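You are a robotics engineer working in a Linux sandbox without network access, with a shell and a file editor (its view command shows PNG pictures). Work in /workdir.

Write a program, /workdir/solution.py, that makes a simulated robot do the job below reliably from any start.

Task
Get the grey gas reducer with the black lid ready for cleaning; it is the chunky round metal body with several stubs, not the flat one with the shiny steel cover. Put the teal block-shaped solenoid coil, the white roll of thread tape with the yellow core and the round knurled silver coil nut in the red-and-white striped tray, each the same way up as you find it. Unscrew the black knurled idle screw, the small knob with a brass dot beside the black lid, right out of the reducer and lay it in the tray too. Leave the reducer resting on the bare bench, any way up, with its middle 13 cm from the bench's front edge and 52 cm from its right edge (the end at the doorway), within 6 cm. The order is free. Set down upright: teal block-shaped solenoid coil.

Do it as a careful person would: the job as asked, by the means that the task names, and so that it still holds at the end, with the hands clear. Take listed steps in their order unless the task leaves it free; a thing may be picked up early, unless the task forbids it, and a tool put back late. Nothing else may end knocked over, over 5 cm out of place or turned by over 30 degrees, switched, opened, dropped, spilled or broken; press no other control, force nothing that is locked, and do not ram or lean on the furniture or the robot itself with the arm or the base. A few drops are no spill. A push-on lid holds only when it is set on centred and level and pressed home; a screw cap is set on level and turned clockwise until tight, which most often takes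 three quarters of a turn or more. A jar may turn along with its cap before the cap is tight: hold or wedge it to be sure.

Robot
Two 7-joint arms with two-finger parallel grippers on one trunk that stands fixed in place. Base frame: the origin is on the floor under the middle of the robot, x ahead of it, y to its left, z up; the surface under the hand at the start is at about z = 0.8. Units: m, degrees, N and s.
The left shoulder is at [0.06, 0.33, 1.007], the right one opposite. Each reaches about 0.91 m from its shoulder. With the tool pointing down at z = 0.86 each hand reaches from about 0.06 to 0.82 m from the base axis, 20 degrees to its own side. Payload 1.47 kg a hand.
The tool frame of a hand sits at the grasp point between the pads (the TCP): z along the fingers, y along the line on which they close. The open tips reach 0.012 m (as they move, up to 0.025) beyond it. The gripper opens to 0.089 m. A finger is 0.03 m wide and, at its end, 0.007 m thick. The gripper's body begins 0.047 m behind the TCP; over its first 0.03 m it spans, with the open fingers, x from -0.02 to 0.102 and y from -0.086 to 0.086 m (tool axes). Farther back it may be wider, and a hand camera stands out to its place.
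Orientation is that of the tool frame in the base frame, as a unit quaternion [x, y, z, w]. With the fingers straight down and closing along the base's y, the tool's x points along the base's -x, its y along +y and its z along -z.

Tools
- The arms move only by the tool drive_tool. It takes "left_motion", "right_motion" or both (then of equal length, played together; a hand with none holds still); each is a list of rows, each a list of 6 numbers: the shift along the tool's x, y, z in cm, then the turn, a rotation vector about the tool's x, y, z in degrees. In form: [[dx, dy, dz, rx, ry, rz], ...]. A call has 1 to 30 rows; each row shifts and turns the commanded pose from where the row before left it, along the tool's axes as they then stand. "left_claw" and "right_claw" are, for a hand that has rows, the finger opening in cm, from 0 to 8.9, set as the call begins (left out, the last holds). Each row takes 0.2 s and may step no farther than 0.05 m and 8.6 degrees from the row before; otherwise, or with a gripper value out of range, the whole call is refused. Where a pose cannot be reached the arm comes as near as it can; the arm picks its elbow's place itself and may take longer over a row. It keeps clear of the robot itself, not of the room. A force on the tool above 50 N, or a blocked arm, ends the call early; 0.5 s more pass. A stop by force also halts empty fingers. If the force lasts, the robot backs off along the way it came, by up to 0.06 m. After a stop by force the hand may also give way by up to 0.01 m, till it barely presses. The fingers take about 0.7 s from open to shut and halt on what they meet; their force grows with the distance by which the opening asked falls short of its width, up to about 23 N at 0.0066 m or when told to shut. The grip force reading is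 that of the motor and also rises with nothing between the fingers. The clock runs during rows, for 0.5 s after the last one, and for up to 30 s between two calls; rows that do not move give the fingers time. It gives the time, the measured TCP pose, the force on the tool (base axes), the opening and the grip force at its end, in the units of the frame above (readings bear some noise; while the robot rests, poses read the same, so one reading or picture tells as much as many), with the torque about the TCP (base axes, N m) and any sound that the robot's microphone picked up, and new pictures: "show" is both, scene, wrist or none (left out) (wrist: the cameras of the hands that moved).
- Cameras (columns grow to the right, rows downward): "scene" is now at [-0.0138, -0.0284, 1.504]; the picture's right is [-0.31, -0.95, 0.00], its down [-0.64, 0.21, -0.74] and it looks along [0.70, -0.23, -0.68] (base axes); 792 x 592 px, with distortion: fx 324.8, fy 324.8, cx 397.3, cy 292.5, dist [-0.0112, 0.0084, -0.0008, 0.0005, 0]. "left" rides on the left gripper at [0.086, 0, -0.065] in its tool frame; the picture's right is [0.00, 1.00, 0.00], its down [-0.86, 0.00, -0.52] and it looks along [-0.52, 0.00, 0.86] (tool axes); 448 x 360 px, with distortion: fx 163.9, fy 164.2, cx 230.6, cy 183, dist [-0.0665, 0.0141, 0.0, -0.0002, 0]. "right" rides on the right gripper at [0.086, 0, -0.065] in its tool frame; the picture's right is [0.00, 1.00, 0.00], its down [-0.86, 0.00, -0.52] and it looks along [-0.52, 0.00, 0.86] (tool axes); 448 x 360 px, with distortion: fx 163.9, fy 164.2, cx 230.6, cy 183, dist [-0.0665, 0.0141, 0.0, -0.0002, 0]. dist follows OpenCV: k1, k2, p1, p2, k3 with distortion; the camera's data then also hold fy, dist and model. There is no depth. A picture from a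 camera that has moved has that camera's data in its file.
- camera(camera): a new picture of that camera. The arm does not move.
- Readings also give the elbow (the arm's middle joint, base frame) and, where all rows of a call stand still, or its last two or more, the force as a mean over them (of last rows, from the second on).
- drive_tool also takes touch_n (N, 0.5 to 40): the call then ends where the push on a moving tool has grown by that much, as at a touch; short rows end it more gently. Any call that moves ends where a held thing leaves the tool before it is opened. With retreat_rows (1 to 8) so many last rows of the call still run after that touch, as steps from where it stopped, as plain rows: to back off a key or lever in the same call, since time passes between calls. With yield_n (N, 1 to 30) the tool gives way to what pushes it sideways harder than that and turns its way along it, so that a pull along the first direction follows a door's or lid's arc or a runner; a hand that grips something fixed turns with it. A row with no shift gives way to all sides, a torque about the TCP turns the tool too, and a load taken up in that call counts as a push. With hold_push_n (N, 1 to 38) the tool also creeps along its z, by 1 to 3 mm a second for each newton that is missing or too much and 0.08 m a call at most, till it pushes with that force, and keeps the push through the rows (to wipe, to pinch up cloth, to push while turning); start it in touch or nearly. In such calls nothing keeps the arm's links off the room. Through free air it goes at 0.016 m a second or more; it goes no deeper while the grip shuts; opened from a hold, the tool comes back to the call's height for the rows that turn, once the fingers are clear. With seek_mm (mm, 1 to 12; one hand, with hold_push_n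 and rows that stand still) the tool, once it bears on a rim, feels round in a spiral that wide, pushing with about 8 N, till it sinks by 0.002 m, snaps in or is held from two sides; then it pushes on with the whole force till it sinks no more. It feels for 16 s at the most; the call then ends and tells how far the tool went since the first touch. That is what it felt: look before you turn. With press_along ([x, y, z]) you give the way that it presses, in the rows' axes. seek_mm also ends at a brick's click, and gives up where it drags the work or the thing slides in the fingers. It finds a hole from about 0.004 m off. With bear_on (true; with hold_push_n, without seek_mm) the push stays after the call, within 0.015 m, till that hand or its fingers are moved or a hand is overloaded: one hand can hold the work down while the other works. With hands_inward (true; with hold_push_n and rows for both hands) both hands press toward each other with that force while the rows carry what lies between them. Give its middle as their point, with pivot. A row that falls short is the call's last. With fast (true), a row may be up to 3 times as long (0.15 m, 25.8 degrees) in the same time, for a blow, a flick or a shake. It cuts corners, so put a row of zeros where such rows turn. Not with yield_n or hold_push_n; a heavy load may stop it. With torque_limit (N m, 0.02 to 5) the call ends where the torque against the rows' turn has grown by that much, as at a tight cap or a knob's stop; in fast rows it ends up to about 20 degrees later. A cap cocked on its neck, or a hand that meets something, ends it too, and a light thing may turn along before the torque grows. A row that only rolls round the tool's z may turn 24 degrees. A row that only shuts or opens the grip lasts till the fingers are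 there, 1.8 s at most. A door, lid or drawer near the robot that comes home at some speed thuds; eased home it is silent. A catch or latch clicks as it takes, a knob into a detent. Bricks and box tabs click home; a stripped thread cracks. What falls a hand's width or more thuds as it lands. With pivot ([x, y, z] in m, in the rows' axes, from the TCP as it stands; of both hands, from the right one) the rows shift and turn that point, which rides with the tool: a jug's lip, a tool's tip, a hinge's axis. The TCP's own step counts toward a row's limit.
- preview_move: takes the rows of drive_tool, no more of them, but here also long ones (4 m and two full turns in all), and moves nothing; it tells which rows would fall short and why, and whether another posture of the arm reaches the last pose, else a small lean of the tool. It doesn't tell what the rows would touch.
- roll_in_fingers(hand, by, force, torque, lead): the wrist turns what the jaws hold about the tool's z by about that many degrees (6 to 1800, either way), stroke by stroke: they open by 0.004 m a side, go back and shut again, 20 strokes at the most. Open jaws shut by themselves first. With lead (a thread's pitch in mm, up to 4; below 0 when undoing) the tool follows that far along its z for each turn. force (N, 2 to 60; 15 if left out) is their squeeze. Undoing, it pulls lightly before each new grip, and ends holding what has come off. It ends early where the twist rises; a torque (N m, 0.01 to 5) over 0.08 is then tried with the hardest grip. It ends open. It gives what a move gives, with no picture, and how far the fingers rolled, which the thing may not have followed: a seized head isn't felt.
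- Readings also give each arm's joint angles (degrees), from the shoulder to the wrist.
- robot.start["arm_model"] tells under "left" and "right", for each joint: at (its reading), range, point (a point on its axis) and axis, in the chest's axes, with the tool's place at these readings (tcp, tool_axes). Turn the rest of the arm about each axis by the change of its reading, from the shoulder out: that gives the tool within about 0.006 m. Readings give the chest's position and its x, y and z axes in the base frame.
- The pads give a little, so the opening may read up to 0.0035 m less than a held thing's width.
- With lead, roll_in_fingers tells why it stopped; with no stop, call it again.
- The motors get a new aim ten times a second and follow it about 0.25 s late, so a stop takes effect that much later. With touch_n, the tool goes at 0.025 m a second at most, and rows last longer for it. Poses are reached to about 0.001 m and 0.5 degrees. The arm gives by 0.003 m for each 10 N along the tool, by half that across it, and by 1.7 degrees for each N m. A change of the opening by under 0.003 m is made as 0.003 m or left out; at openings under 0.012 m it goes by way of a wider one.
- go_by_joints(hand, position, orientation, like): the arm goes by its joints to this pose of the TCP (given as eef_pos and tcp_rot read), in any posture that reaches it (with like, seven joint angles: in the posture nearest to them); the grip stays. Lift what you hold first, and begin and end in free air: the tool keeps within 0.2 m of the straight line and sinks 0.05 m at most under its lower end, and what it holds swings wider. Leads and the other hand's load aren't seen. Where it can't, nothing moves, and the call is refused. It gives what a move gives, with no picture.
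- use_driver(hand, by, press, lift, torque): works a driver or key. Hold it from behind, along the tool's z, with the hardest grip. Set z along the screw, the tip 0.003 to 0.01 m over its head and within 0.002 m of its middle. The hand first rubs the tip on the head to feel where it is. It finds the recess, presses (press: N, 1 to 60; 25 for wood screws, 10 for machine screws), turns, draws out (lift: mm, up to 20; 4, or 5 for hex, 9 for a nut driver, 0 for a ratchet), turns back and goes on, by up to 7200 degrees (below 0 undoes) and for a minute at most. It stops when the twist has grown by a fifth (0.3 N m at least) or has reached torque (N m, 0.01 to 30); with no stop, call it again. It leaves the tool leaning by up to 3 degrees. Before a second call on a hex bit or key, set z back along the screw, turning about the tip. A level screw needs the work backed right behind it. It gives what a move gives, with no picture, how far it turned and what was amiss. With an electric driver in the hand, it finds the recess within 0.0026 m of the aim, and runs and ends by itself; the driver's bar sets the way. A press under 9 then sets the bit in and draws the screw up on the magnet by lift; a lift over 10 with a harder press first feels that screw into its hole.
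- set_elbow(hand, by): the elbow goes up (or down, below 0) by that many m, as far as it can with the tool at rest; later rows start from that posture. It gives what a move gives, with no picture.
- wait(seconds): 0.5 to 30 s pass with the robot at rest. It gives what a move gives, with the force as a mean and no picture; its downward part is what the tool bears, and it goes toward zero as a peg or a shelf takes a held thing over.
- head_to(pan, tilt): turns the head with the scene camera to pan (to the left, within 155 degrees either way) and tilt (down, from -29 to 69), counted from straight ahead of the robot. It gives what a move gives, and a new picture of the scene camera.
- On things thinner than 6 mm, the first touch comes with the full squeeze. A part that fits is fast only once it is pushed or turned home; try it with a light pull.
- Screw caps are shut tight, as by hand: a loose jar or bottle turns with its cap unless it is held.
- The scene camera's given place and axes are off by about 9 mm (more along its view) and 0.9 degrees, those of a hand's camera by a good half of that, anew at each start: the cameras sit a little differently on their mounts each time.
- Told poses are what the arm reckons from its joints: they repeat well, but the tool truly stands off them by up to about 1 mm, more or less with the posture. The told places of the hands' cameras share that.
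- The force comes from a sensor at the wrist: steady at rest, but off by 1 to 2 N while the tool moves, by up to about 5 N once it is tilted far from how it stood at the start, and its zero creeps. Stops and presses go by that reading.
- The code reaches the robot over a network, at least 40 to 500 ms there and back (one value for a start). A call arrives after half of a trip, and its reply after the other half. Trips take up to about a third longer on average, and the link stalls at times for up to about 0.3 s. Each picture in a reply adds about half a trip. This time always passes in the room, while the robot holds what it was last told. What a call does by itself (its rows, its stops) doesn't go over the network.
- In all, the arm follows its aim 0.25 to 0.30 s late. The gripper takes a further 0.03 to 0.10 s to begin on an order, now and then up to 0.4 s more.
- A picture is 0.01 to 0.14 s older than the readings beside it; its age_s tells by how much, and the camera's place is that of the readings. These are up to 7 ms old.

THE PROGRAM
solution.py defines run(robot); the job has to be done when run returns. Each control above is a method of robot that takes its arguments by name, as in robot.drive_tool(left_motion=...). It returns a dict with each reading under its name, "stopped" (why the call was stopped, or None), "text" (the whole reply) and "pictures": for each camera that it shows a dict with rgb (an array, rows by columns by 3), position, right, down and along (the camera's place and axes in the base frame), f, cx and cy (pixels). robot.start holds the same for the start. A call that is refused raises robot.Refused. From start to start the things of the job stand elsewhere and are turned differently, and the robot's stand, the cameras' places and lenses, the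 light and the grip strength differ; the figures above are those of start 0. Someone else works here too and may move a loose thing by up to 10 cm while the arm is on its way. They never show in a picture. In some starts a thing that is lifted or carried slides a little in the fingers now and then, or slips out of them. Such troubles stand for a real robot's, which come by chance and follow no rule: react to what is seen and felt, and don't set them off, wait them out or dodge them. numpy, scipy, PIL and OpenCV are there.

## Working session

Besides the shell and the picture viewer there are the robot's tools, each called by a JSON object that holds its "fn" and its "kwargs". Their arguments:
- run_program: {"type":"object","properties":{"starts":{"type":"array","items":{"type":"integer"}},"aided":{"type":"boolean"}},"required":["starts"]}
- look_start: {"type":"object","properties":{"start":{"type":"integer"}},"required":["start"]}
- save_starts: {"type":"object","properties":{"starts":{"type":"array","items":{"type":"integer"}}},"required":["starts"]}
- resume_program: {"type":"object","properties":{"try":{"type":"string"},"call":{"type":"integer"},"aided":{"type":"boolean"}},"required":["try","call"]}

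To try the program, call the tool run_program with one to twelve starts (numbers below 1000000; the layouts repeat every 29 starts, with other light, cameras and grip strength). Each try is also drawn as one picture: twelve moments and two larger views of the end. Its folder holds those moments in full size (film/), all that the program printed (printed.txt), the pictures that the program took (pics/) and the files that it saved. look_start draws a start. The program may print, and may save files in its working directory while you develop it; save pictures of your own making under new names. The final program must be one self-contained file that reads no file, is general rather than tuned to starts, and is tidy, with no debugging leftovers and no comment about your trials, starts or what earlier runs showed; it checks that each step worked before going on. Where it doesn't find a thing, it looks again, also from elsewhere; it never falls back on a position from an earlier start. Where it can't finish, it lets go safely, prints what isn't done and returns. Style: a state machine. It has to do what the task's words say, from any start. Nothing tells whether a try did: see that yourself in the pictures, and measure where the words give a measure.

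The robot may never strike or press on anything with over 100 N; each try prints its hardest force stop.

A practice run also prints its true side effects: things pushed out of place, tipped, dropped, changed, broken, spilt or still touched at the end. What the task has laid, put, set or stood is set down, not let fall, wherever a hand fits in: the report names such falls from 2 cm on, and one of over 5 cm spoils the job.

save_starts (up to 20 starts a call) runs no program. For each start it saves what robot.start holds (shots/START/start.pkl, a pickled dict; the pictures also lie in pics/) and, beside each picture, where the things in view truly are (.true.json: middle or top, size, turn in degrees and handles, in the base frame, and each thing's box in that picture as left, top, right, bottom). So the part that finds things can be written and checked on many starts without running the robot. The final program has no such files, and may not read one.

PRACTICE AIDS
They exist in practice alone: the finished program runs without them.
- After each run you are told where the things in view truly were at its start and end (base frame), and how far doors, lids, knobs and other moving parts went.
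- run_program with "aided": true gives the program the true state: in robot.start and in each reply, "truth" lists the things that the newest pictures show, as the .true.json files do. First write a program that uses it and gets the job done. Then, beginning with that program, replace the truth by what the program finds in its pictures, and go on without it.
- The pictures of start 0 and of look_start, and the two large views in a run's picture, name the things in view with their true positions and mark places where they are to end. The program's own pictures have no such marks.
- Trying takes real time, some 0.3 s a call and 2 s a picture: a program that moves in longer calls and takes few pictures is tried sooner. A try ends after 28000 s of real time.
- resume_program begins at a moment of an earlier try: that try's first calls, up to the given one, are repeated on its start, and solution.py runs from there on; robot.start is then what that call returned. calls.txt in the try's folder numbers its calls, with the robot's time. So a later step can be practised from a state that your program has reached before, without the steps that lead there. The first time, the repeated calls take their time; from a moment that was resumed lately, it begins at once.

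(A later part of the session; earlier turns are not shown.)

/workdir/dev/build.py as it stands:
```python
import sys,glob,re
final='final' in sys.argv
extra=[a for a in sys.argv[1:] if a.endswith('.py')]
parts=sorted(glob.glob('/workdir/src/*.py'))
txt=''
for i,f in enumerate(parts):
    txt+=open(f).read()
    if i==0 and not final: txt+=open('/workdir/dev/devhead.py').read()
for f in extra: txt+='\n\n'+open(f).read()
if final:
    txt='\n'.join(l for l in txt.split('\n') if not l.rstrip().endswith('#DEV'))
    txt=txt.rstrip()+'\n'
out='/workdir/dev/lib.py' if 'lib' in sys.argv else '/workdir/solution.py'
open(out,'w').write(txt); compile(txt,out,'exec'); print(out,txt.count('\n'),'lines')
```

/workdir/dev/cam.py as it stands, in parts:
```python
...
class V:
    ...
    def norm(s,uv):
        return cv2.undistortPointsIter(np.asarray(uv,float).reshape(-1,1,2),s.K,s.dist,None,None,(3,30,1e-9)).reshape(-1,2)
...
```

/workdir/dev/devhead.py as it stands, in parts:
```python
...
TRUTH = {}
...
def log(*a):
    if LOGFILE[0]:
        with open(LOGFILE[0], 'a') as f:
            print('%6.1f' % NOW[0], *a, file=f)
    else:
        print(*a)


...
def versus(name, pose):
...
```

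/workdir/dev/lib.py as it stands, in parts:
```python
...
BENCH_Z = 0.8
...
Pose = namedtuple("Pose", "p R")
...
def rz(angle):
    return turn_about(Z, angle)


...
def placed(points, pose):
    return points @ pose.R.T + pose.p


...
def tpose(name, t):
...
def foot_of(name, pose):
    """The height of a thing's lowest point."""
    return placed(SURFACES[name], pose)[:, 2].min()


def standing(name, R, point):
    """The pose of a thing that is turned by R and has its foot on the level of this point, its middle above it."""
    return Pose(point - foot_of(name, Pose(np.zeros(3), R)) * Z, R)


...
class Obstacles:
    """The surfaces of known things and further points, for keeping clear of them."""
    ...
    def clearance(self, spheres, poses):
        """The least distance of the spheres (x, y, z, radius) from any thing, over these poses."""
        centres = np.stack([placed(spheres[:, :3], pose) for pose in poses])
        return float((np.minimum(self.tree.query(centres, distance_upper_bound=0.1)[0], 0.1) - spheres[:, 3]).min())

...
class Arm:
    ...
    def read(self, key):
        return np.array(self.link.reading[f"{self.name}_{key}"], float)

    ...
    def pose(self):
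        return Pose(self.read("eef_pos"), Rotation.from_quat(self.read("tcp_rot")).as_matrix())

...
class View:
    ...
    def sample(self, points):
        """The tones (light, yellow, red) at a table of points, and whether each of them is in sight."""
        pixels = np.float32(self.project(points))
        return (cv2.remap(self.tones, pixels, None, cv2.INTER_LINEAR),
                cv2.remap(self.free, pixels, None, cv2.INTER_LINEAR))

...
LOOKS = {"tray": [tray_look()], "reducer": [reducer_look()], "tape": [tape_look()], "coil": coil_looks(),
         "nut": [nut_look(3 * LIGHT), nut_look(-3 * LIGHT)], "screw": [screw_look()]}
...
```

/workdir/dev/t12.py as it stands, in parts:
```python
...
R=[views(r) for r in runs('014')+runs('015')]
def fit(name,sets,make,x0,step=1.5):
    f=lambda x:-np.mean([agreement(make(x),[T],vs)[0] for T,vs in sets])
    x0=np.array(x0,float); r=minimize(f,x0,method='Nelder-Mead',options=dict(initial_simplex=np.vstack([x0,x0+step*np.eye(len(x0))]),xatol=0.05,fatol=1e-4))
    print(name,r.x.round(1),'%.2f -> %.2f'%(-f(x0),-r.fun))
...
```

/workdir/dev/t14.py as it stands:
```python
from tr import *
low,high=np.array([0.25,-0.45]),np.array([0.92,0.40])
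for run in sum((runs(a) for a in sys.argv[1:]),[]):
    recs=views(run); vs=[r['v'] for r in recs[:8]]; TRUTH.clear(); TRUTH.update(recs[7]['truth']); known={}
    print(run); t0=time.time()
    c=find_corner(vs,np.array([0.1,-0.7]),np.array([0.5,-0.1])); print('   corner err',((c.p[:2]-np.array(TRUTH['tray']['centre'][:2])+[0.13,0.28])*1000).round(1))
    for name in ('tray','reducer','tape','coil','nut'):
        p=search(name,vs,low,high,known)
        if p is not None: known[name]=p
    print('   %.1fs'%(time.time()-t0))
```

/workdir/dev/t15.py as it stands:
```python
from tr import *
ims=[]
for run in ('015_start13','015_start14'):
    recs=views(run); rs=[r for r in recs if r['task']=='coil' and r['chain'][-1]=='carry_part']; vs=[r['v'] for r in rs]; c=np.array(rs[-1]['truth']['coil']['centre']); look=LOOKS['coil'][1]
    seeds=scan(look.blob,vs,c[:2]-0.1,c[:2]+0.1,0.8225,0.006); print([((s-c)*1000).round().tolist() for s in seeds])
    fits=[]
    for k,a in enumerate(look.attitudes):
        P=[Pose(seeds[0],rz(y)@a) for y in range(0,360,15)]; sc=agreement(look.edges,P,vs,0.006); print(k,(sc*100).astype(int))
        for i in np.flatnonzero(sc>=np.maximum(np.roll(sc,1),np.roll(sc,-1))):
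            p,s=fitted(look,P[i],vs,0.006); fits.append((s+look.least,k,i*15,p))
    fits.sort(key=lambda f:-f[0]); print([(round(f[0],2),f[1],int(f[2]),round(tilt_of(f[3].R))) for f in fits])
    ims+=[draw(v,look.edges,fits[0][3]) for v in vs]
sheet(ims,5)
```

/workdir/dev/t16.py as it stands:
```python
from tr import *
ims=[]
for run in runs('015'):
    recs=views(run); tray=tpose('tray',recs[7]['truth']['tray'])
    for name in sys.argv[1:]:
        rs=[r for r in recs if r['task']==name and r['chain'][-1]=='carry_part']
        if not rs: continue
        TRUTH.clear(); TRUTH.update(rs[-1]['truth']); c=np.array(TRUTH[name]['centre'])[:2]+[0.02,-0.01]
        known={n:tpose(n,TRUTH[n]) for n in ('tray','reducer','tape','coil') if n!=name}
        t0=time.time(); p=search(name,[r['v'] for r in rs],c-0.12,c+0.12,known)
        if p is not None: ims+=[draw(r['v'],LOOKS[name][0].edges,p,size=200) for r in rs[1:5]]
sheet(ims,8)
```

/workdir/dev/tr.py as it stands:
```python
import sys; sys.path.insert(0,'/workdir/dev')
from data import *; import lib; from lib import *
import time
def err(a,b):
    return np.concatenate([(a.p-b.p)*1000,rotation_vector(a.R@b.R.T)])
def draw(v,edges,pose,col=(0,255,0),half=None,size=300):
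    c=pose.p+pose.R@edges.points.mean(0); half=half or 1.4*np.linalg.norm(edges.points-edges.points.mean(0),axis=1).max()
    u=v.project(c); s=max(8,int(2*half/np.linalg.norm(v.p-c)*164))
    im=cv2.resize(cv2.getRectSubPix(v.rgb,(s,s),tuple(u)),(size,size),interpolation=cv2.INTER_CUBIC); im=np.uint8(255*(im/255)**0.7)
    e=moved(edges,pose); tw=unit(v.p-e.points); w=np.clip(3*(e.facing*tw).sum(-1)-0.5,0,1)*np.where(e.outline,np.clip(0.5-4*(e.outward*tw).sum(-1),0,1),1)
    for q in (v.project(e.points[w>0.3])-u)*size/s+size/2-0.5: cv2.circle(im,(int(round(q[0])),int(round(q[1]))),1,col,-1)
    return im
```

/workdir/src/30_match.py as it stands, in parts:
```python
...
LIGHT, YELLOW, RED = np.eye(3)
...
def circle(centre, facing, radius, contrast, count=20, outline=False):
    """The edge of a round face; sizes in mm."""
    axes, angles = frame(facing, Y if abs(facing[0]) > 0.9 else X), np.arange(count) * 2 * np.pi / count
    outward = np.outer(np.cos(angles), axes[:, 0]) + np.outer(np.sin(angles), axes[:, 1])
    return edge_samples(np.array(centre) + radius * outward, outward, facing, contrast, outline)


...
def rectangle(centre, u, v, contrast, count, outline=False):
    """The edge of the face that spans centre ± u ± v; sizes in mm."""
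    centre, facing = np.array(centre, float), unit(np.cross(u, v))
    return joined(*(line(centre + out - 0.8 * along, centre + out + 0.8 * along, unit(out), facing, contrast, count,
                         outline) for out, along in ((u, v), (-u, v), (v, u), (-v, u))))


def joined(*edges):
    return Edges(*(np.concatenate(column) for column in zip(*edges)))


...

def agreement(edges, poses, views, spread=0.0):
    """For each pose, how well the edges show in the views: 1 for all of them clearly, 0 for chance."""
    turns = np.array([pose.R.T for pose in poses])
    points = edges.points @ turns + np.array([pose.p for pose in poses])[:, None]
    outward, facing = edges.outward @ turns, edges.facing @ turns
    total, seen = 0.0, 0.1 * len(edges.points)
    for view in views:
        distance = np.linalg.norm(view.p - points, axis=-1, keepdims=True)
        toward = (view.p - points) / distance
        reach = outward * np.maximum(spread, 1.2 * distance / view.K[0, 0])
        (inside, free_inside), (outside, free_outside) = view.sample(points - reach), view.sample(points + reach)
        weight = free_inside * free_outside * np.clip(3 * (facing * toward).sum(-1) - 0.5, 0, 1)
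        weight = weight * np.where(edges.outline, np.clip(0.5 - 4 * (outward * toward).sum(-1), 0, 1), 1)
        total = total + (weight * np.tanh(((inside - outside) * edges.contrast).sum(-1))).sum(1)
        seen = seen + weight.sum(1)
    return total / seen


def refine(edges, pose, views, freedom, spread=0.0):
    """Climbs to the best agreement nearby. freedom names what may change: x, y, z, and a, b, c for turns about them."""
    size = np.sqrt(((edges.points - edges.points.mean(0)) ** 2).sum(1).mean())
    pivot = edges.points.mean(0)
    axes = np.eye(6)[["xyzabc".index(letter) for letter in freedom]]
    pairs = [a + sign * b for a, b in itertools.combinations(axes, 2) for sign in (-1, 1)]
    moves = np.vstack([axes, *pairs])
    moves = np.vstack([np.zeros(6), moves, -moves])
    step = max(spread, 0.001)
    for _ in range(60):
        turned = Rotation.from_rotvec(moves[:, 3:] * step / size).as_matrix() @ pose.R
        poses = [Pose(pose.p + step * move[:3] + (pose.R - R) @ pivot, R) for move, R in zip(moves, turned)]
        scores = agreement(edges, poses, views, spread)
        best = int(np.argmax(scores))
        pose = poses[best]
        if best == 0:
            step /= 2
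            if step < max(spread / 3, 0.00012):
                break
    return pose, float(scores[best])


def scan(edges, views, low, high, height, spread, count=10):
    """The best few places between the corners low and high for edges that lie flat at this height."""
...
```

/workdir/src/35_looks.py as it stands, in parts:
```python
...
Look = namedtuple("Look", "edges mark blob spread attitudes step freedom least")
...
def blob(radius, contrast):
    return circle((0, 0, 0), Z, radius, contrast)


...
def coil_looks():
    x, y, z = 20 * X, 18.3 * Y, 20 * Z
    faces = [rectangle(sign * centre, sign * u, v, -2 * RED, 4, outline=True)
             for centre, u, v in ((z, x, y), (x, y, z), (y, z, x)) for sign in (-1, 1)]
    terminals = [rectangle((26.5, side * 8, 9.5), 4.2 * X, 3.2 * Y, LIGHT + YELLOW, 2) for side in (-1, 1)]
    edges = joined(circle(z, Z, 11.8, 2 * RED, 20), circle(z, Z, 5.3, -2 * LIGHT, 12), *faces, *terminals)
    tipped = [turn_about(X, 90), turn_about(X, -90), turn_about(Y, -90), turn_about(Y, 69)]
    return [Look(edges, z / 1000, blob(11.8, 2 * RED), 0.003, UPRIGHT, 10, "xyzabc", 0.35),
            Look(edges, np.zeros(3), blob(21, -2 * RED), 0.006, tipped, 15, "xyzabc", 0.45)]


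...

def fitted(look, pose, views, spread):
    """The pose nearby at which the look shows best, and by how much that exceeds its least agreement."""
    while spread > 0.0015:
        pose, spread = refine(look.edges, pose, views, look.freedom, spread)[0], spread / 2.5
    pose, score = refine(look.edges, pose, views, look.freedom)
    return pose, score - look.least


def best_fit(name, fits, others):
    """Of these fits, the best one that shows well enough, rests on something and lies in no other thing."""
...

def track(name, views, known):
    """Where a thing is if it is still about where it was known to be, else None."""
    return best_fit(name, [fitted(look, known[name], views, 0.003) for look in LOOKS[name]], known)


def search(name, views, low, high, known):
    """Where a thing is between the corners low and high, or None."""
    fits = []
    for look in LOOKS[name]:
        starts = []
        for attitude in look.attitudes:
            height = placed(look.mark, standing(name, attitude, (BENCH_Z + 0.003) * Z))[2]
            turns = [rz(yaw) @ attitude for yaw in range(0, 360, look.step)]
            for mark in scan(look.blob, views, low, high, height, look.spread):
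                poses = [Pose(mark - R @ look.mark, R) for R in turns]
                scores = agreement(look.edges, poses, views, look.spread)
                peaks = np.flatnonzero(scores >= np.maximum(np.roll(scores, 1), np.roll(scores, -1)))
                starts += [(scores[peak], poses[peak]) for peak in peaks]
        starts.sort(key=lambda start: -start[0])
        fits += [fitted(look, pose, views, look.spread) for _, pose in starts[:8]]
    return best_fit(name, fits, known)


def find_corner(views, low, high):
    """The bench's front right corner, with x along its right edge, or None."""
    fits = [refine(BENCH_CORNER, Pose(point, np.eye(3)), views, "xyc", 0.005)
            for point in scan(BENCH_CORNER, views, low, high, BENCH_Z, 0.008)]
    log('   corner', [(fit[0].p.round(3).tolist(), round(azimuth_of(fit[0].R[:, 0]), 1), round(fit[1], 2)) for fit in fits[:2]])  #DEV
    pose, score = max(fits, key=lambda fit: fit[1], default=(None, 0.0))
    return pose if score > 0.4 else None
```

View /workdir/dev/m.png

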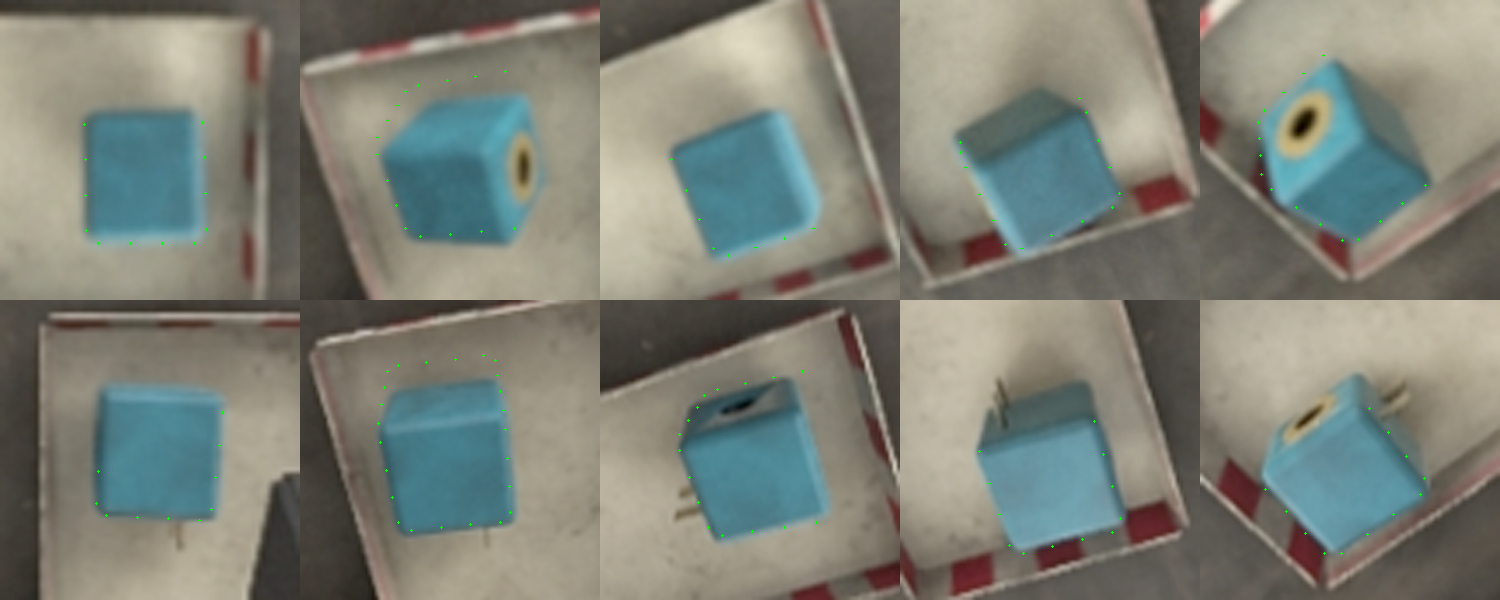

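```bash
cd /workdir && python3 - <<'EOF'
s=open('src/30_match.py').read()
i=s.index('def agreement'); j=s.index('def refine')
s=s[:i]+'''def agreement(edges, poses, views, spread=0.0):
    """For each pose, how well the edges show in the views: 1 for all of them clearly, 0 for chance."""
    turns = np.array([pose.R.T for pose in poses])
    points = edges.points @ turns + np.array([pose.p for pose in poses])[:, None]
    outward, facing = edges.outward @ turns, edges.facing @ turns
    total, seen = 0.0, 0.1 * len(edges.points)
    for view in views:
        distance = np.linalg.norm(view.p - points, axis=-1, keepdims=True)
        toward = (view.p - points) / distance
        frontal, sideways = (facing * toward).sum(-1, keepdims=True), (outward * toward).sum(-1, keepdims=True)
        across = (frontal * outward - sideways * facing) / np.hypot(frontal, sideways)
        reach = across * np.maximum(spread, 1.2 * distance / view.K[0, 0])
        (inside, free_inside), (outside, free_outside) = view.sample(points - reach), view.sample(points + reach)
        weight = np.where(edges.outline[:, None], np.clip(0.5 - 8 * sideways, 0, 1) * np.clip(0.5 + 8 * frontal, 0, 1),
                          np.clip(3 * frontal - 0.3, 0, 1))[..., 0] * free_inside * free_outside
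        total = total + (weight * np.tanh(((inside - outside) * edges.contrast).sum(-1))).sum(1)
        seen = seen + weight.sum(1)
    return total / seen


'''+s[j:]
open('src/30_match.py','w').write(s)
EOF
python3 dev/build.py lib; cd dev; python3 t10.py & cd /workdir/dev; cat > t17.py <<'EOF'
from t12 import *
sets=[]
for recs in R:
    for i,r in enumerate(recs):
        if r['chain'][-1]=='pick_part' and r['task']=='coil': sets.append([q['v'] for q in recs[i-1:i+1]]+[r])
        if r['chain'][-1]=='set_part_down' and r['task']=='coil': sets.append([r['v'],r])
    rs=[r for r in recs if r['task']=='coil' and r['chain'][-1]=='carry_part']
    if len(rs)>3 and rs[-1]['truth']['coil']['tilt']==0: sets.append([r['v'] for r in rs]+[rs[-1]])
sets=[(refine(LOOKS['coil'][0].edges,tpose('coil',s[-1]['truth']['coil']),s[:-1],'xy')[0],s[:-1]) for s in sets]
def box(p):
    x,y,z=p[0]*X,p[1]*Y,p[2]*Z
    return joined(*[rectangle(p[3:]+sign * c, sign * u, v, -2 * RED, 5, outline=True) for c, u, v in ((z, x, y), (x, y, z), (y, z, x)) for sign in (-1, 1)])
fit('box',sets,box,[20,18,19.5,0,0,0])
fit('ring',sets,lambda x:joined(circle(x[:3],Z,x[3],2*RED,16),circle(x[:3],Z,x[4],-2*LIGHT,16)),[0,0,19.5,11.5,6])
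fit('term',sets,lambda p:joined(*[rectangle((p[0],side*p[1],p[2]),p[3]*X,p[4]*Y,LIGHT+YELLOW,2) for side in(-1,1)]),[26,7.5,7.5,5,3])
EOF
python3 t17.py; wait
```

```text
/workdir/dev/lib.py 884 lines
box [19.4 17.8 16.8 -0.   0.3  2.4] 0.37 -> 0.39
ring [-0.1  0.  19.9 12.   5.3] 0.79 -> 0.81
term [26.6  7.9 10.2  4.1  3.1] 0.34 -> 0.44
tape survey [ 0.84  0.85  0.12 -0.53  0.51 -5.58  1.61  0.03] [0.02 0.02 0.72 1.15 1.03 1.33 1.17 0.07] 0.83 0.07s
tape close  [ 0.74  0.81  0.35 -0.3   0.01 -0.1   0.53 -0.01] [0.12 0.1  0.77 1.01 0.69 0.87 0.5  0.02] 0.41 17
coil survey [ 0.57  0.6  -0.04 -0.63  0.73 -1.36  1.44 -1.15] [0.04 0.03 0.75 1.12 0.75 1.12 0.72 0.48] 0.56 0.21s
coil close  [ 0.47  0.57 -0.62 -0.2   1.99  1.14  1.38 -0.35] [0.06 0.03 1.05 1.14 1.47 0.93 0.7  0.39] 0.5 15
nut survey [ 0.86  0.92 -0.15 -0.84 -1.4   0.    0.    0.  ] [0.05 0.04 0.98 1.11 0.83 0.   0.   0.  ] 0.84 0.02s
nut close  [ 0.73  0.88 -0.06 -1.04 -0.49  0.    0.    0.  ] [0.21 0.11 1.09 1.19 0.76 0.   0.   0.  ] 0.47 17
tray survey [ 0.57  0.74  3.33 -0.73  2.5   0.    0.   -0.04] [0.07 0.02 0.91 0.94 0.65 0.   0.   0.15] 0.7 0.07s
tray close  [ 0.25  0.66  2.67  0.75 -0.02  0.    0.   -0.1 ] [0.17 0.11 1.41 2.45 1.74 0.   0.   0.38] 0.35 24
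reducer survey [ 0.62  0.71 -0.31  0.47 -0.14 -0.1   0.07  0.53] [0.1  0.04 1.02 1.19 0.75 0.23 0.15 0.21] 0.61 0.14s
reducer close  [ 0.54  0.64  0.28 -0.   -0.52 -0.57 -0.1   0.19] [0.08 0.05 0.74 1.14 0.62 0.38 0.31 0.32] 0.52 10
```

```bash
cd /workdir && python3 - <<'EOF'
s=open('src/35_looks.py').read()
i=s.index('    x, y, z = 20 * X'); j=s.index('    tipped = ')
s=s[:i]+'''    x, y, z = 19.4 * X, 17.6 * Y, 18.6 * Z
    faces = [rectangle(sign * centre, sign * u, v, -3 * RED, 4, outline=True)
             for centre, u, v in ((z, x, y), (x, y, z), (y, z, x)) for sign in (-1, 1)]
    terminals = [rectangle((26.6, side * 8, 10), 4.1 * X, 3.1 * Y, LIGHT + YELLOW, 2) for side in (-1, 1)]
    edges = joined(circle(20 * Z, Z, 12, 3 * RED, 24), circle(20 * Z, Z, 5.3, -2 * LIGHT, 16), *faces, *terminals)
'''+s[j:]
s=s.replace('Look(edges, z / 1000, blob(11.8, 2 * RED)','Look(edges, 0.02 * Z, blob(12, 3 * RED)')
open('src/35_looks.py','w').write(s)
s=open('dev/tr.py').read()
s=s.replace("w=np.clip(3*(e.facing*tw).sum(-1)-0.5,0,1)*np.where(e.outline,np.clip(0.5-4*(e.outward*tw).sum(-1),0,1),1)","fr=(e.facing*tw).sum(-1); w=np.where(e.outline,np.clip(0.5-8*(e.outward*tw).sum(-1),0,1)*np.clip(0.5+8*fr,0,1),np.clip(3*fr-0.3,0,1))")
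open('dev/tr.py','w').write(s)
EOF
python3 dev/build.py lib; cd dev; python3 t15.py
```

```text
/workdir/dev/lib.py 884 lines
[[1.0, 1.0, -2.0]]
0 [51 45 38 35 36 41 47 42 39 39 42 47 50 46 40 37 34 42 54 56 47 38 39 47]
1 [48 45 40 37 35 43 56 56 46 37 38 46 52 46 39 35 36 41 47 43 38 38 42 47]
2 [57 57 48 39 39 46 49 43 37 34 36 40 44 40 38 39 42 45 46 44 39 37 38 45]
3 [15 13 14 18 24 30 35 33 31 29 30 39 52 46 35 24 26 24 24 20 12 10 15 18]
[(0.57, 2, 180, 109), (0.57, 3, 345, 109), (0.56, 3, 180, 68), (0.56, 2, 15, 68), (0.51, 0, 285, 67), (0.5, 0, 90, 108), (0.5, 1, 270, 108), (0.49, 1, 105, 156), (0.47, 3, 240, 105), (0.47, 3, 270, 105), (0.46, 2, 90, 105), (0.46, 0, 0, 104), (0.45, 1, 180, 104), (0.44, 1, 0, 103), (0.44, 0, 180, 103), (0.43, 2, 270, 102), (0.43, 3, 90, 104)]
[[1.0, -8.0, 1.0], [-41.0, 97.0, 1.0], [-29.0, -62.0, 1.0]]
0 [63 59 44 41 48 60 64 59 42 37 44 54 56 51 38 33 44 62 68 71 51 39 46 58]
1 [57 50 37 34 44 61 68 70 51 40 47 58 63 59 43 41 49 61 65 59 43 38 47 57]
2 [69 71 55 44 47 57 60 58 45 44 50 59 63 58 46 42 47 55 54 50 40 37 46 61]
3 [39 28 23 18 20 27 32 28 23 20 28 35 40 29 25 23 26 30 30 19 13 19 25 37]
[(0.61, 3, 180, 89), (0.6, 1, 105, 89), (0.6, 0, 285, 91), (0.59, 2, 15, 89), (0.56, 3, 0, 94), (0.55, 3, 270, 98), (0.55, 0, 90, 94), (0.54, 1, 270, 94), (0.54, 2, 180, 95), (0.54, 2, 90, 99), (0.53, 0, 0, 106), (0.53, 1, 180, 106), (0.51, 3, 90, 105), (0.5, 2, 255, 105), (0.49, 0, 180, 100), (0.49, 1, 0, 100)]
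```

View /workdir/dev/m.png

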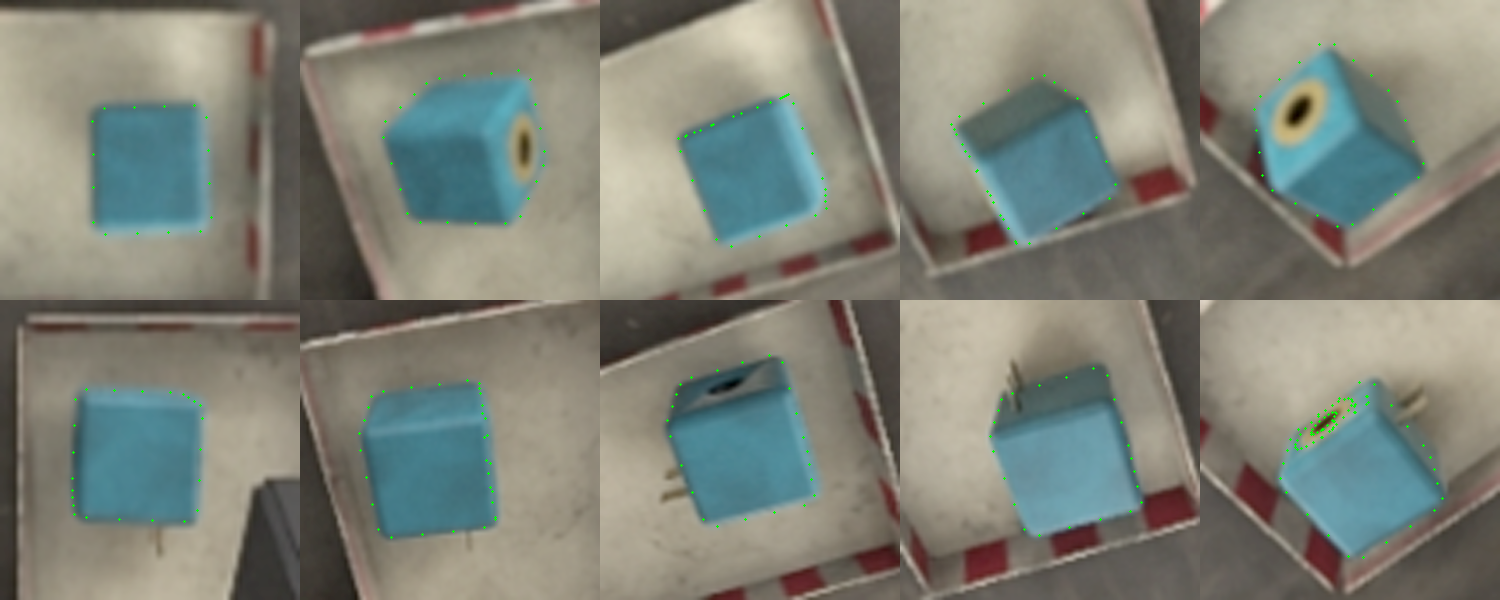

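```bash
cd /workdir && python3 - <<'EOF'
s=open('src/30_match.py').read()
s=s.replace('''                          np.clip(3 * frontal - 0.3, 0, 1))[..., 0] * free_inside * free_outside
        total = total + (weight * np.tanh(((inside - outside) * edges.contrast).sum(-1))).sum(1)
        seen = seen + weight.sum(1)
''','''                          np.clip(3 * frontal - 0.3, 0, 1))[..., 0]
        free = free_inside * free_outside
        total = total + (free * weight * np.tanh(((inside - outside) * edges.contrast).sum(-1))).sum(1)
        seen = seen + (free * (1 + weight) / 2).sum(1)
''')
open('src/30_match.py','w').write(s)
EOF
python3 dev/build.py lib; cd dev; python3 t15.py | grep '^\[(' & cd /workdir/dev; python3 t10.py; wait
```

```text
/workdir/dev/lib.py 885 lines
[(0.27, 2, 0, 65), (0.26, 3, 180, 65), (0.25, 1, 90, 64), (0.24, 0, 270, 64), (0.17, 3, 345, 113), (0.17, 2, 180, 113), (0.15, 2, 90, 99), (0.15, 1, 180, 99), (0.14, 2, 270, 88), (0.14, 0, 0, 100), (0.14, 0, 90, 107), (0.14, 1, 270, 107), (0.14, 3, 90, 87), (0.14, 3, 270, 94), (0.14, 0, 180, 81), (0.14, 1, 0, 97)]
[(0.22, 1, 90, 84), (0.21, 2, 0, 85), (0.21, 0, 270, 85), (0.21, 3, 180, 87), (0.2, 0, 90, 88), (0.2, 1, 270, 89), (0.2, 3, 0, 89), (0.2, 2, 180, 89), (0.18, 3, 90, 91), (0.18, 2, 270, 91), (0.18, 3, 270, 94), (0.18, 2, 90, 94), (0.18, 0, 180, 91), (0.18, 1, 0, 91), (0.17, 0, 0, 95), (0.17, 1, 180, 96)]
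tape survey [ 0.77  0.79  0.28 -0.38  0.16 -3.31  0.08 -0.02] [0.02 0.02 0.74 1.15 1.04 1.77 2.48 0.06] 0.76 0.06s
tape close  [ 0.69  0.76  0.18 -0.49 -0.39 -1.48  1.01  0.05] [0.12 0.1  0.92 1.1  1.14 2.32 3.49 0.17] 0.38 17
coil survey [ 0.35  0.37 -0.03 -0.57  0.75 -1.17  1.29 -1.14] [0.02 0.02 0.73 1.15 0.74 1.56 1.1  0.43] 0.35 0.19s
coil close  [ 0.28  0.34 -0.54  0.01  1.79  1.91  1.   -0.16] [0.03 0.01 1.05 0.91 1.85 2.07 1.58 0.46] 0.32 15
nut survey [ 0.86  0.92 -0.15 -0.84 -1.4   0.    0.    0.  ] [0.05 0.04 0.98 1.11 0.83 0.   0.   0.  ] 0.84 0.02s
nut close  [ 0.73  0.88 -0.06 -1.04 -0.49  0.    0.    0.  ] [0.21 0.11 1.09 1.19 0.76 0.   0.   0.  ] 0.47 17
tray survey [ 0.47  0.6   3.29 -0.73  2.44  0.    0.   -0.03] [0.06 0.03 0.89 0.95 0.65 0.   0.   0.14] 0.56 0.07s
tray close  [ 0.23  0.63  2.67  0.74 -0.01  0.    0.   -0.1 ] [0.15 0.12 1.41 2.45 1.74 0.   0.   0.37] 0.35 24
reducer survey [ 0.5   0.58  0.09  0.55  0.03 -0.01 -0.26  0.48] [0.08 0.03 1.13 1.21 0.75 0.24 0.24 0.2 ] 0.49 0.14s
reducer close  [ 0.34  0.41  1.05  0.6  -0.24 -0.15 -0.74  0.28] [0.05 0.03 0.61 0.99 0.63 0.25 0.34 0.26] 0.32 10
```

```bash
cd /workdir && python3 - <<'EOF'
s=open('src/30_match.py').read()
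s=s.replace('''                          np.clip(3 * frontal - 0.3, 0, 1))[..., 0]
        free = free_inside * free_outside
        total = total + (free * weight * np.tanh(((inside - outside) * edges.contrast).sum(-1))).sum(1)
        seen = seen + (free * (1 + weight) / 2).sum(1)
    return total / seen
''','''                          np.clip(3 * frontal - 0.3, 0, 1))[..., 0] * free_inside * free_outside
        shown = shown + (weight * np.tanh(((inside - outside) * edges.contrast).sum(-1))).sum(1)
        in_sight = in_sight + weight.sum(1)
    return shown, in_sight


def agreement(edges, poses, views, spread=0.0):
    """For each pose, how well the edges show in the views: 1 for all of them clearly, 0 for chance."""
    shown, in_sight = evidence(edges, poses, views, spread)
    return shown / (in_sight + 0.1 * len(edges.points))
''')
s=s.replace('''def agreement(edges, poses, views, spread=0.0):
    """For each pose, how well the edges show in the views: 1 for all of them clearly, 0 for chance."""
    turns''','''def evidence(edges, poses, views, spread=0.0):
    """For each pose, how many samples of the edges show in the views, and how many are in sight."""
    turns''')
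s=s.replace('total, seen = 0.0, 0.1 * len(edges.points)','shown = in_sight = 0.0')
open('src/30_match.py','w').write(s)
s=open('src/35_looks.py').read()
i=s.index('def fitted'); j=s.index('def track')
s=s[:i]+'''def best_fit(name, starts, views, others):
    """Fits the starts (look, pose, spread); of those that show well enough, rest on something and lie in no other
    thing, the one of which most shows."""
    solids = Obstacles({other: pose for other, pose in others.items() if other not in (name, "tray")})
    best, most = None, 0.0
    notes = []  #DEV
    for look, pose, spread in starts:
        while spread > 0.0015:
            pose, spread = refine(look.edges, pose, views, look.freedom, spread)[0], spread / 2.5
        pose, score = refine(look.edges, pose, views, look.freedom)
        shown = evidence(look.edges, [pose], views)[0][0]
        notes.append((-0.008 < foot_of(name, pose) - BENCH_Z < 0.03 and solids.clearance(np.zeros((1, 4)), [pose]) > 0.009, score, shown, pose))  #DEV
        if (score > look.least and shown > most and -0.008 < foot_of(name, pose) - BENCH_Z < 0.03
                and solids.clearance(np.zeros((1, 4)), [pose]) > 0.009):
            best, most = pose, shown
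    dev_seen(name, best, notes, len(views))  #DEV
    return best


'''+s[j:]
s=s.replace('[fitted(look, known[name], views, 0.003) for look in LOOKS[name]], known)','[(look, known[name], 0.003) for look in LOOKS[name]], views, known)')
i=s.index('def search'); j=s.index('def find_corner')
s=s[:i]+'''def search(name, views, low, high, known):
    """Where a thing is between the corners low and high, or None."""
    starts = []
    for look in LOOKS[name]:
        guesses = []
        for attitude in look.attitudes:
            height = placed(look.mark, standing(name, attitude, (BENCH_Z + 0.003) * Z))[2]
            turns = [rz(yaw) @ attitude for yaw in range(0, 360, look.step)]
            for mark in scan(look.blob, views, low, high, height, look.spread):
                poses = [Pose(mark - R @ look.mark, R) for R in turns]
                scores = agreement(look.edges, poses, views, look.spread)
                peaks = np.flatnonzero(scores >= np.maximum(np.roll(scores, 1), np.roll(scores, -1)))
                guesses += [(scores[peak], poses[peak]) for peak in peaks]
        guesses.sort(key=lambda guess: -guess[0])
        starts += [(look, pose, look.spread) for _, pose in guesses[:6 + 2 * len(look.attitudes)]]
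    return best_fit(name, starts, views, known)


'''+s[j:]
open('src/35_looks.py','w').write(s)
s=open('dev/devhead.py').read()
s+='''

def dev_seen(name, best, notes, n):
    rival = max([q for q in notes if q[0] and (best is None or np.linalg.norm(q[3].p - best.p) > 0.012)], key=lambda q: q[1], default=None)
    rival = 'rival %.2f/%.0f at %s' % (rival[1], rival[2], rival[3].p.round(3)) if rival else ''
    if best is None:
        log('   missed', name, n, 'views', rival, 'truth', TRUTH.get(name, {}).get('centre'))
    else:
        q = next(q for q in notes if q[3] is best)
        log('   saw', name, n, 'views %.2f/%.0f' % (q[1], q[2]), versus(name, best), rival)
'''
open('dev/devhead.py','w').write(s)
EOF
python3 dev/build.py lib; cd dev; sed -i 's/np.array(\[0.1,-0.7\])/np.array([0.2,-0.7])/' t14.py; python3 t14.py 014_start[0-3] 015_start1[0-3] > t14.out &
cd /workdir/dev; python3 t16.py coil tape nut > t16.out; wait; sort -k1,2 -s t14.out; sort -k2,2 -s t16.out
```

```text
/workdir/dev/lib.py 899 lines
   12.8s
   13.2s
   13.2s
   13.5s
   13.9s
   15.4s
   16.3s
   16.7s
   corner [([0.278, -0.4, 0.8], 0.0, 0.69), ([0.329, -0.402, 0.8], 1.6, 0.52)]
   corner [([0.281, -0.347, 0.8], 0.0, 0.57), ([0.332, -0.347, 0.8], 0.0, 0.47)]
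   corner [([0.281, -0.398, 0.8], 0.0, 0.66), ([0.331, -0.398, 0.8], 0.0, 0.51)]
   corner [([0.281, -0.398, 0.8], 0.0, 0.61), ([0.382, -0.398, 0.8], 0.0, 0.44)]
   corner [([0.329, -0.347, 0.8], 0.0, 0.43), ([0.379, -0.35, 0.8], 0.0, 0.37)]
   corner [([0.329, -0.4, 0.8], 0.0, 0.55), ([0.379, -0.398, 0.8], 0.0, 0.45)]
   corner [([0.331, -0.35, 0.8], 0.0, 0.62), ([0.435, -0.345, 0.8], -1.6, 0.42)]
   corner [([0.332, -0.398, 0.8], 0.0, 0.51), ([0.435, -0.398, 0.8], 0.0, 0.42)]
   corner err [1.5 2.8]
   corner err [-1.2  2.8]
   corner err [-1.6 -0.1]
   corner err [-1.2 -0.1]
   corner err [1.3 0.3]
   corner err [1.5 2.4]
   corner err [0.9 2.4]
   corner err [1.9 2.4]
   saw coil 8 views 0.71/409 err [1.3 1.  0.7] yaw -0.4 tilt 2/0 rival 0.21/121 at [0.576 0.014 0.815]
   saw coil 8 views 0.70/411 err [ 0.1 -1.9  0.7] yaw -2.2 tilt 6/0 
   saw coil 8 views 0.78/505 err [-0.8 -0.7 -0.7] yaw -0.6 tilt 3/0 rival 0.12/53 at [ 0.381 -0.21   0.82 ]
   saw coil 8 views 0.75/466 err [ 0.1 -0.9 -0.3] yaw 0.1 tilt 2/0 rival 0.24/149 at [ 0.629 -0.041  0.814]
   saw coil 8 views 0.73/425 err [ 1.6 -1.2  0.1] yaw -1.5 tilt 5/0 rival 0.49/48 at [ 0.805 -0.313  0.821]
   saw coil 8 views 0.74/463 err [ 1.2 -0.7  1.6] yaw -0.9 tilt 3/0 rival 0.15/87 at [ 0.614 -0.035  0.824]
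   saw coil 8 views 0.71/460 err [-0.1 -0.1  1.7] yaw -1.0 tilt 4/0 rival 0.21/134 at [ 0.577 -0.038  0.814]
   saw coil 8 views 0.70/428 err [1.2 0.5 1.4] yaw -0.1 tilt 4/0 rival 0.18/24 at [ 0.836 -0.393  0.819]
   saw nut 8 views 0.87/283 err [ 1.3  1.3 -0.9] yaw 0.0 tilt 0/0 rival 0.79/255 at [ 0.701 -0.09   0.804]
   saw nut 8 views 0.84/271 err [-0.5 -0.8 -1.3] yaw 0.0 tilt 0/0 rival 0.79/258 at [ 0.749 -0.092  0.804]
   saw nut 8 views 0.96/312 err [-1.8 -0.4 -1.6] yaw 0.0 tilt 0/0 rival 0.73/237 at [ 0.698 -0.142  0.803]
   saw nut 8 views 0.92/299 err [-0.5 -1.2 -0.7] yaw 0.0 tilt 0/0 rival 0.81/261 at [ 0.749 -0.143  0.804]
   saw nut 8 views 0.90/290 err [ 0.7 -0.7 -1.6] yaw 0.0 tilt 0/0 rival 0.80/257 at [ 0.75  -0.092  0.804]
   saw nut 8 views 0.93/302 err [ 0.5 -0.4 -0.4] yaw 0.0 tilt 0/0 rival 0.76/248 at [ 0.7   -0.142  0.804]
   saw nut 8 views 0.90/291 err [-1.1  0.7 -0.2] yaw 0.0 tilt 0/0 rival 0.81/261 at [ 0.698 -0.14   0.805]
   saw nut 8 views 0.84/271 err [ 0.   0.8 -0.1] yaw 0.0 tilt 0/0 rival 0.80/247 at [ 0.749 -0.14   0.806]
   saw reducer 8 views 0.71/306 err [0.3 3.1 0.9] yaw 0.9 tilt 61/61 rival 0.33/90 at [0.632 0.18  0.863]
   saw reducer 8 views 0.68/283 err [-0.9  0.3 -0.2] yaw 0.6 tilt 61/61 rival 0.38/85 at [0.7   0.184 0.862]
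   saw reducer 8 views 0.75/375 err [-1.2  1.2 -0.8] yaw 0.5 tilt 61/61 rival 0.36/93 at [0.675 0.13  0.853]
   saw reducer 8 views 0.72/312 err [-1.  -0.2 -0. ] yaw 0.6 tilt 60/61 rival 0.37/81 at [0.747 0.129 0.864]
   saw reducer 8 views 0.71/294 err [ 0.4  0.7 -0.3] yaw 0.9 tilt 61/61 rival 0.37/81 at [0.727 0.183 0.859]
   saw reducer 8 views 0.72/347 err [0.1 0.7 1.2] yaw 0.5 tilt 61/61 rival 0.37/32 at [ 0.97  -0.117  0.859]
   saw reducer 8 views 0.71/338 err [-1.8  1.   0.5] yaw 0.4 tilt 61/61 rival 0.42/29 at [ 0.978 -0.115  0.87 ]
   saw reducer 8 views 0.68/291 err [-0.7  2.1  1. ] yaw 0.8 tilt 61/61 rival 0.35/78 at [0.672 0.128 0.869]
   saw tape 8 views 0.85/394 err [0.7 1.5 1.1] yaw 0.0 tilt 5/0 rival 0.45/109 at [ 0.594 -0.007  0.832]
   saw tape 8 views 0.83/367 err [ 0.  -0.3 -0.6] yaw 0.0 tilt 4/0 rival 0.44/101 at [ 0.644 -0.009  0.833]
   saw tape 8 views 0.86/360 err [-1.  -0.6  0.1] yaw 0.0 tilt 7/0 rival 0.40/98 at [ 0.592 -0.059  0.832]
   saw tape 8 views 0.86/353 err [-0.3 -0.9  0.3] yaw 0.0 tilt 6/0 rival 0.39/124 at [ 0.647 -0.05   0.83 ]
   saw tape 8 views 0.84/344 err [ 0.6 -0.2  0.2] yaw 0.0 tilt 6/0 rival 0.45/103 at [ 0.645 -0.008  0.832]
   saw tape 8 views 0.86/399 err [ 0.8 -0.6  2. ] yaw 0.0 tilt 6/0 rival 0.41/101 at [ 0.593 -0.058  0.832]
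   saw tape 8 views 0.83/347 err [-0.7  0.3  2. ] yaw 0.0 tilt 6/0 rival 0.38/126 at [ 0.598 -0.048  0.829]
   saw tape 8 views 0.83/385 err [0.1 0.3 1.3] yaw 0.0 tilt 5/0 rival 0.37/116 at [ 0.647 -0.049  0.833]
   saw tray 8 views 0.75/328 BAD err [4.3 1.2 0.4] yaw -179.8 tilt 0/0 
   saw tray 8 views 0.74/375 err [ 2.6 -0.1  0.2] yaw -180.0 tilt 0/0 rival 0.80/134 at [0.873 0.513 0.793]
   saw tray 8 views 0.78/370 err [ 2.1  0.4 -0.3] yaw -0.1 tilt 0/0 rival 0.34/148 at [0.648 0.232 0.8  ]
   saw tray 8 views 0.77/387 err [ 2.5 -0.8 -0.4] yaw 179.9 tilt 0/0 rival 0.80/158 at [0.869 0.462 0.796]
   saw tray 8 views 0.76/357 err [ 3.  -0.1 -0.4] yaw -0.1 tilt 0/0 rival 0.31/24 at [ 0.276 -0.301  0.826]
   saw tray 8 views 0.75/325 err [4.  0.4 0.8] yaw -0.2 tilt 0/0 rival 0.78/149 at [0.828 0.473 0.793]
   saw tray 8 views 0.74/323 err [3.1 1.6 1.4] yaw -180.0 tilt 0/0 rival 0.78/153 at [0.825 0.472 0.794]
   saw tray 8 views 0.74/361 err [3.6 1.3 0.8] yaw 0.0 tilt 0/0 rival 0.76/137 at [0.868 0.459 0.799]
014_start0
014_start1
014_start2
014_start3
015_start10
015_start11
015_start12
015_start13
   saw coil 5 views 0.63/260 err [ 0.3  0.3 -0.1] yaw 0.2 tilt 1/0 rival 0.16/65 at [ 0.427 -0.188  0.829]
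   saw coil 5 views 0.74/289 err [-0.3  0.7  1.8] yaw -0.5 tilt 1/0 rival 0.21/75 at [ 0.539 -0.085  0.82 ]
   saw coil 5 views 0.56/132 BAD err [3.  0.5 5. ] yaw -2.7 tilt 68/69 rival 0.13/37 at [ 0.45  -0.058  0.821]
   saw coil 5 views 0.60/98 BAD err [-0.2 -7.2 -1.8] yaw 86.3 tilt 89/90 rival 0.12/47 at [ 0.407 -0.169  0.818]
   saw coil 5 views 0.68/284 err [ 0.3 -0.3  0.8] yaw 0.6 tilt 1/0 rival 0.11/33 at [ 0.441 -0.061  0.824]
   saw coil 5 views 0.64/267 err [-0.6  0.5 -2.2] yaw -0.6 tilt 1/0 rival 0.15/62 at [ 0.427 -0.133  0.829]
   saw nut 5 views 0.55/112 BAD err [ 2.3 14.4 -3.7] yaw 0.0 tilt 0/90 rival 0.44/69 at [ 0.66  -0.195  0.805]
   saw nut 5 views 0.93/190 err [0.2 0.1 0.5] yaw 0.0 tilt 0/180 rival 0.40/80 at [ 0.416 -0.214  0.801]
   missed nut 5 views rival 0.43/60 at [ 0.421 -0.204  0.81 ] truth [0.518, -0.111, 0.81]
   saw nut 5 views 0.54/110 BAD err [ 4.5 23.5 -1.4] yaw 0.0 tilt 0/90 rival 0.34/64 at [ 0.502 -0.211  0.807]
   saw nut 5 views 0.96/196 err [-0.8 -0.8 -0.8] yaw 0.0 tilt 0/180 rival 0.39/75 at [ 0.607 -0.246  0.806]
   saw nut 5 views 0.95/195 err [0.9 0.2 0.9] yaw 0.0 tilt 0/180 rival 0.39/63 at [ 0.49  -0.019  0.815]
   saw nut 5 views 0.96/197 err [-1.  -0.9  0.8] yaw 0.0 tilt 0/180 rival 0.40/69 at [ 0.412 -0.214  0.799]
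   missed nut 5 views rival 0.43/67 at [0.359 0.007 0.801] truth [0.463, -0.07, 0.827]
   saw tape 5 views 0.80/240 err [ 0.3  0.2 -1. ] yaw 0.0 tilt 32/31 rival 0.36/89 at [ 0.424 -0.157  0.807]
   saw tape 5 views 0.85/256 err [ 1.1 -0.4  1.5] yaw 0.0 tilt 0/0 rival 0.13/37 at [0.699 0.063 0.826]
   saw tape 5 views 0.70/210 err [-0.2  0.5  1.5] yaw 0.0 tilt 3/0 rival 0.35/61 at [ 0.596 -0.047  0.831]
   saw tape 5 views 0.76/227 err [0.8 1.2 0.6] yaw 0.0 tilt 35/32 rival 0.34/92 at [ 0.426 -0.203  0.809]
   saw tape 5 views 0.82/246 err [-0.6 -1.1 -1.5] yaw 0.0 tilt 34/32 rival 0.32/48 at [ 0.599 -0.056  0.826]
   saw tape 5 views 0.79/233 err [ 0.4 -0.3  0.2] yaw 0.0 tilt 41/39 rival 0.37/97 at [ 0.424 -0.205  0.808]
   saw tape 5 views 0.81/243 err [-0.9 -0.9  0.3] yaw 0.0 tilt 35/31 rival 0.36/68 at [ 0.595 -0.049  0.832]
   saw tape 5 views 0.79/235 err [-0.   1.  -1.8] yaw 0.0 tilt 37/36 rival 0.35/57 at [ 0.606 -0.006  0.824]
```

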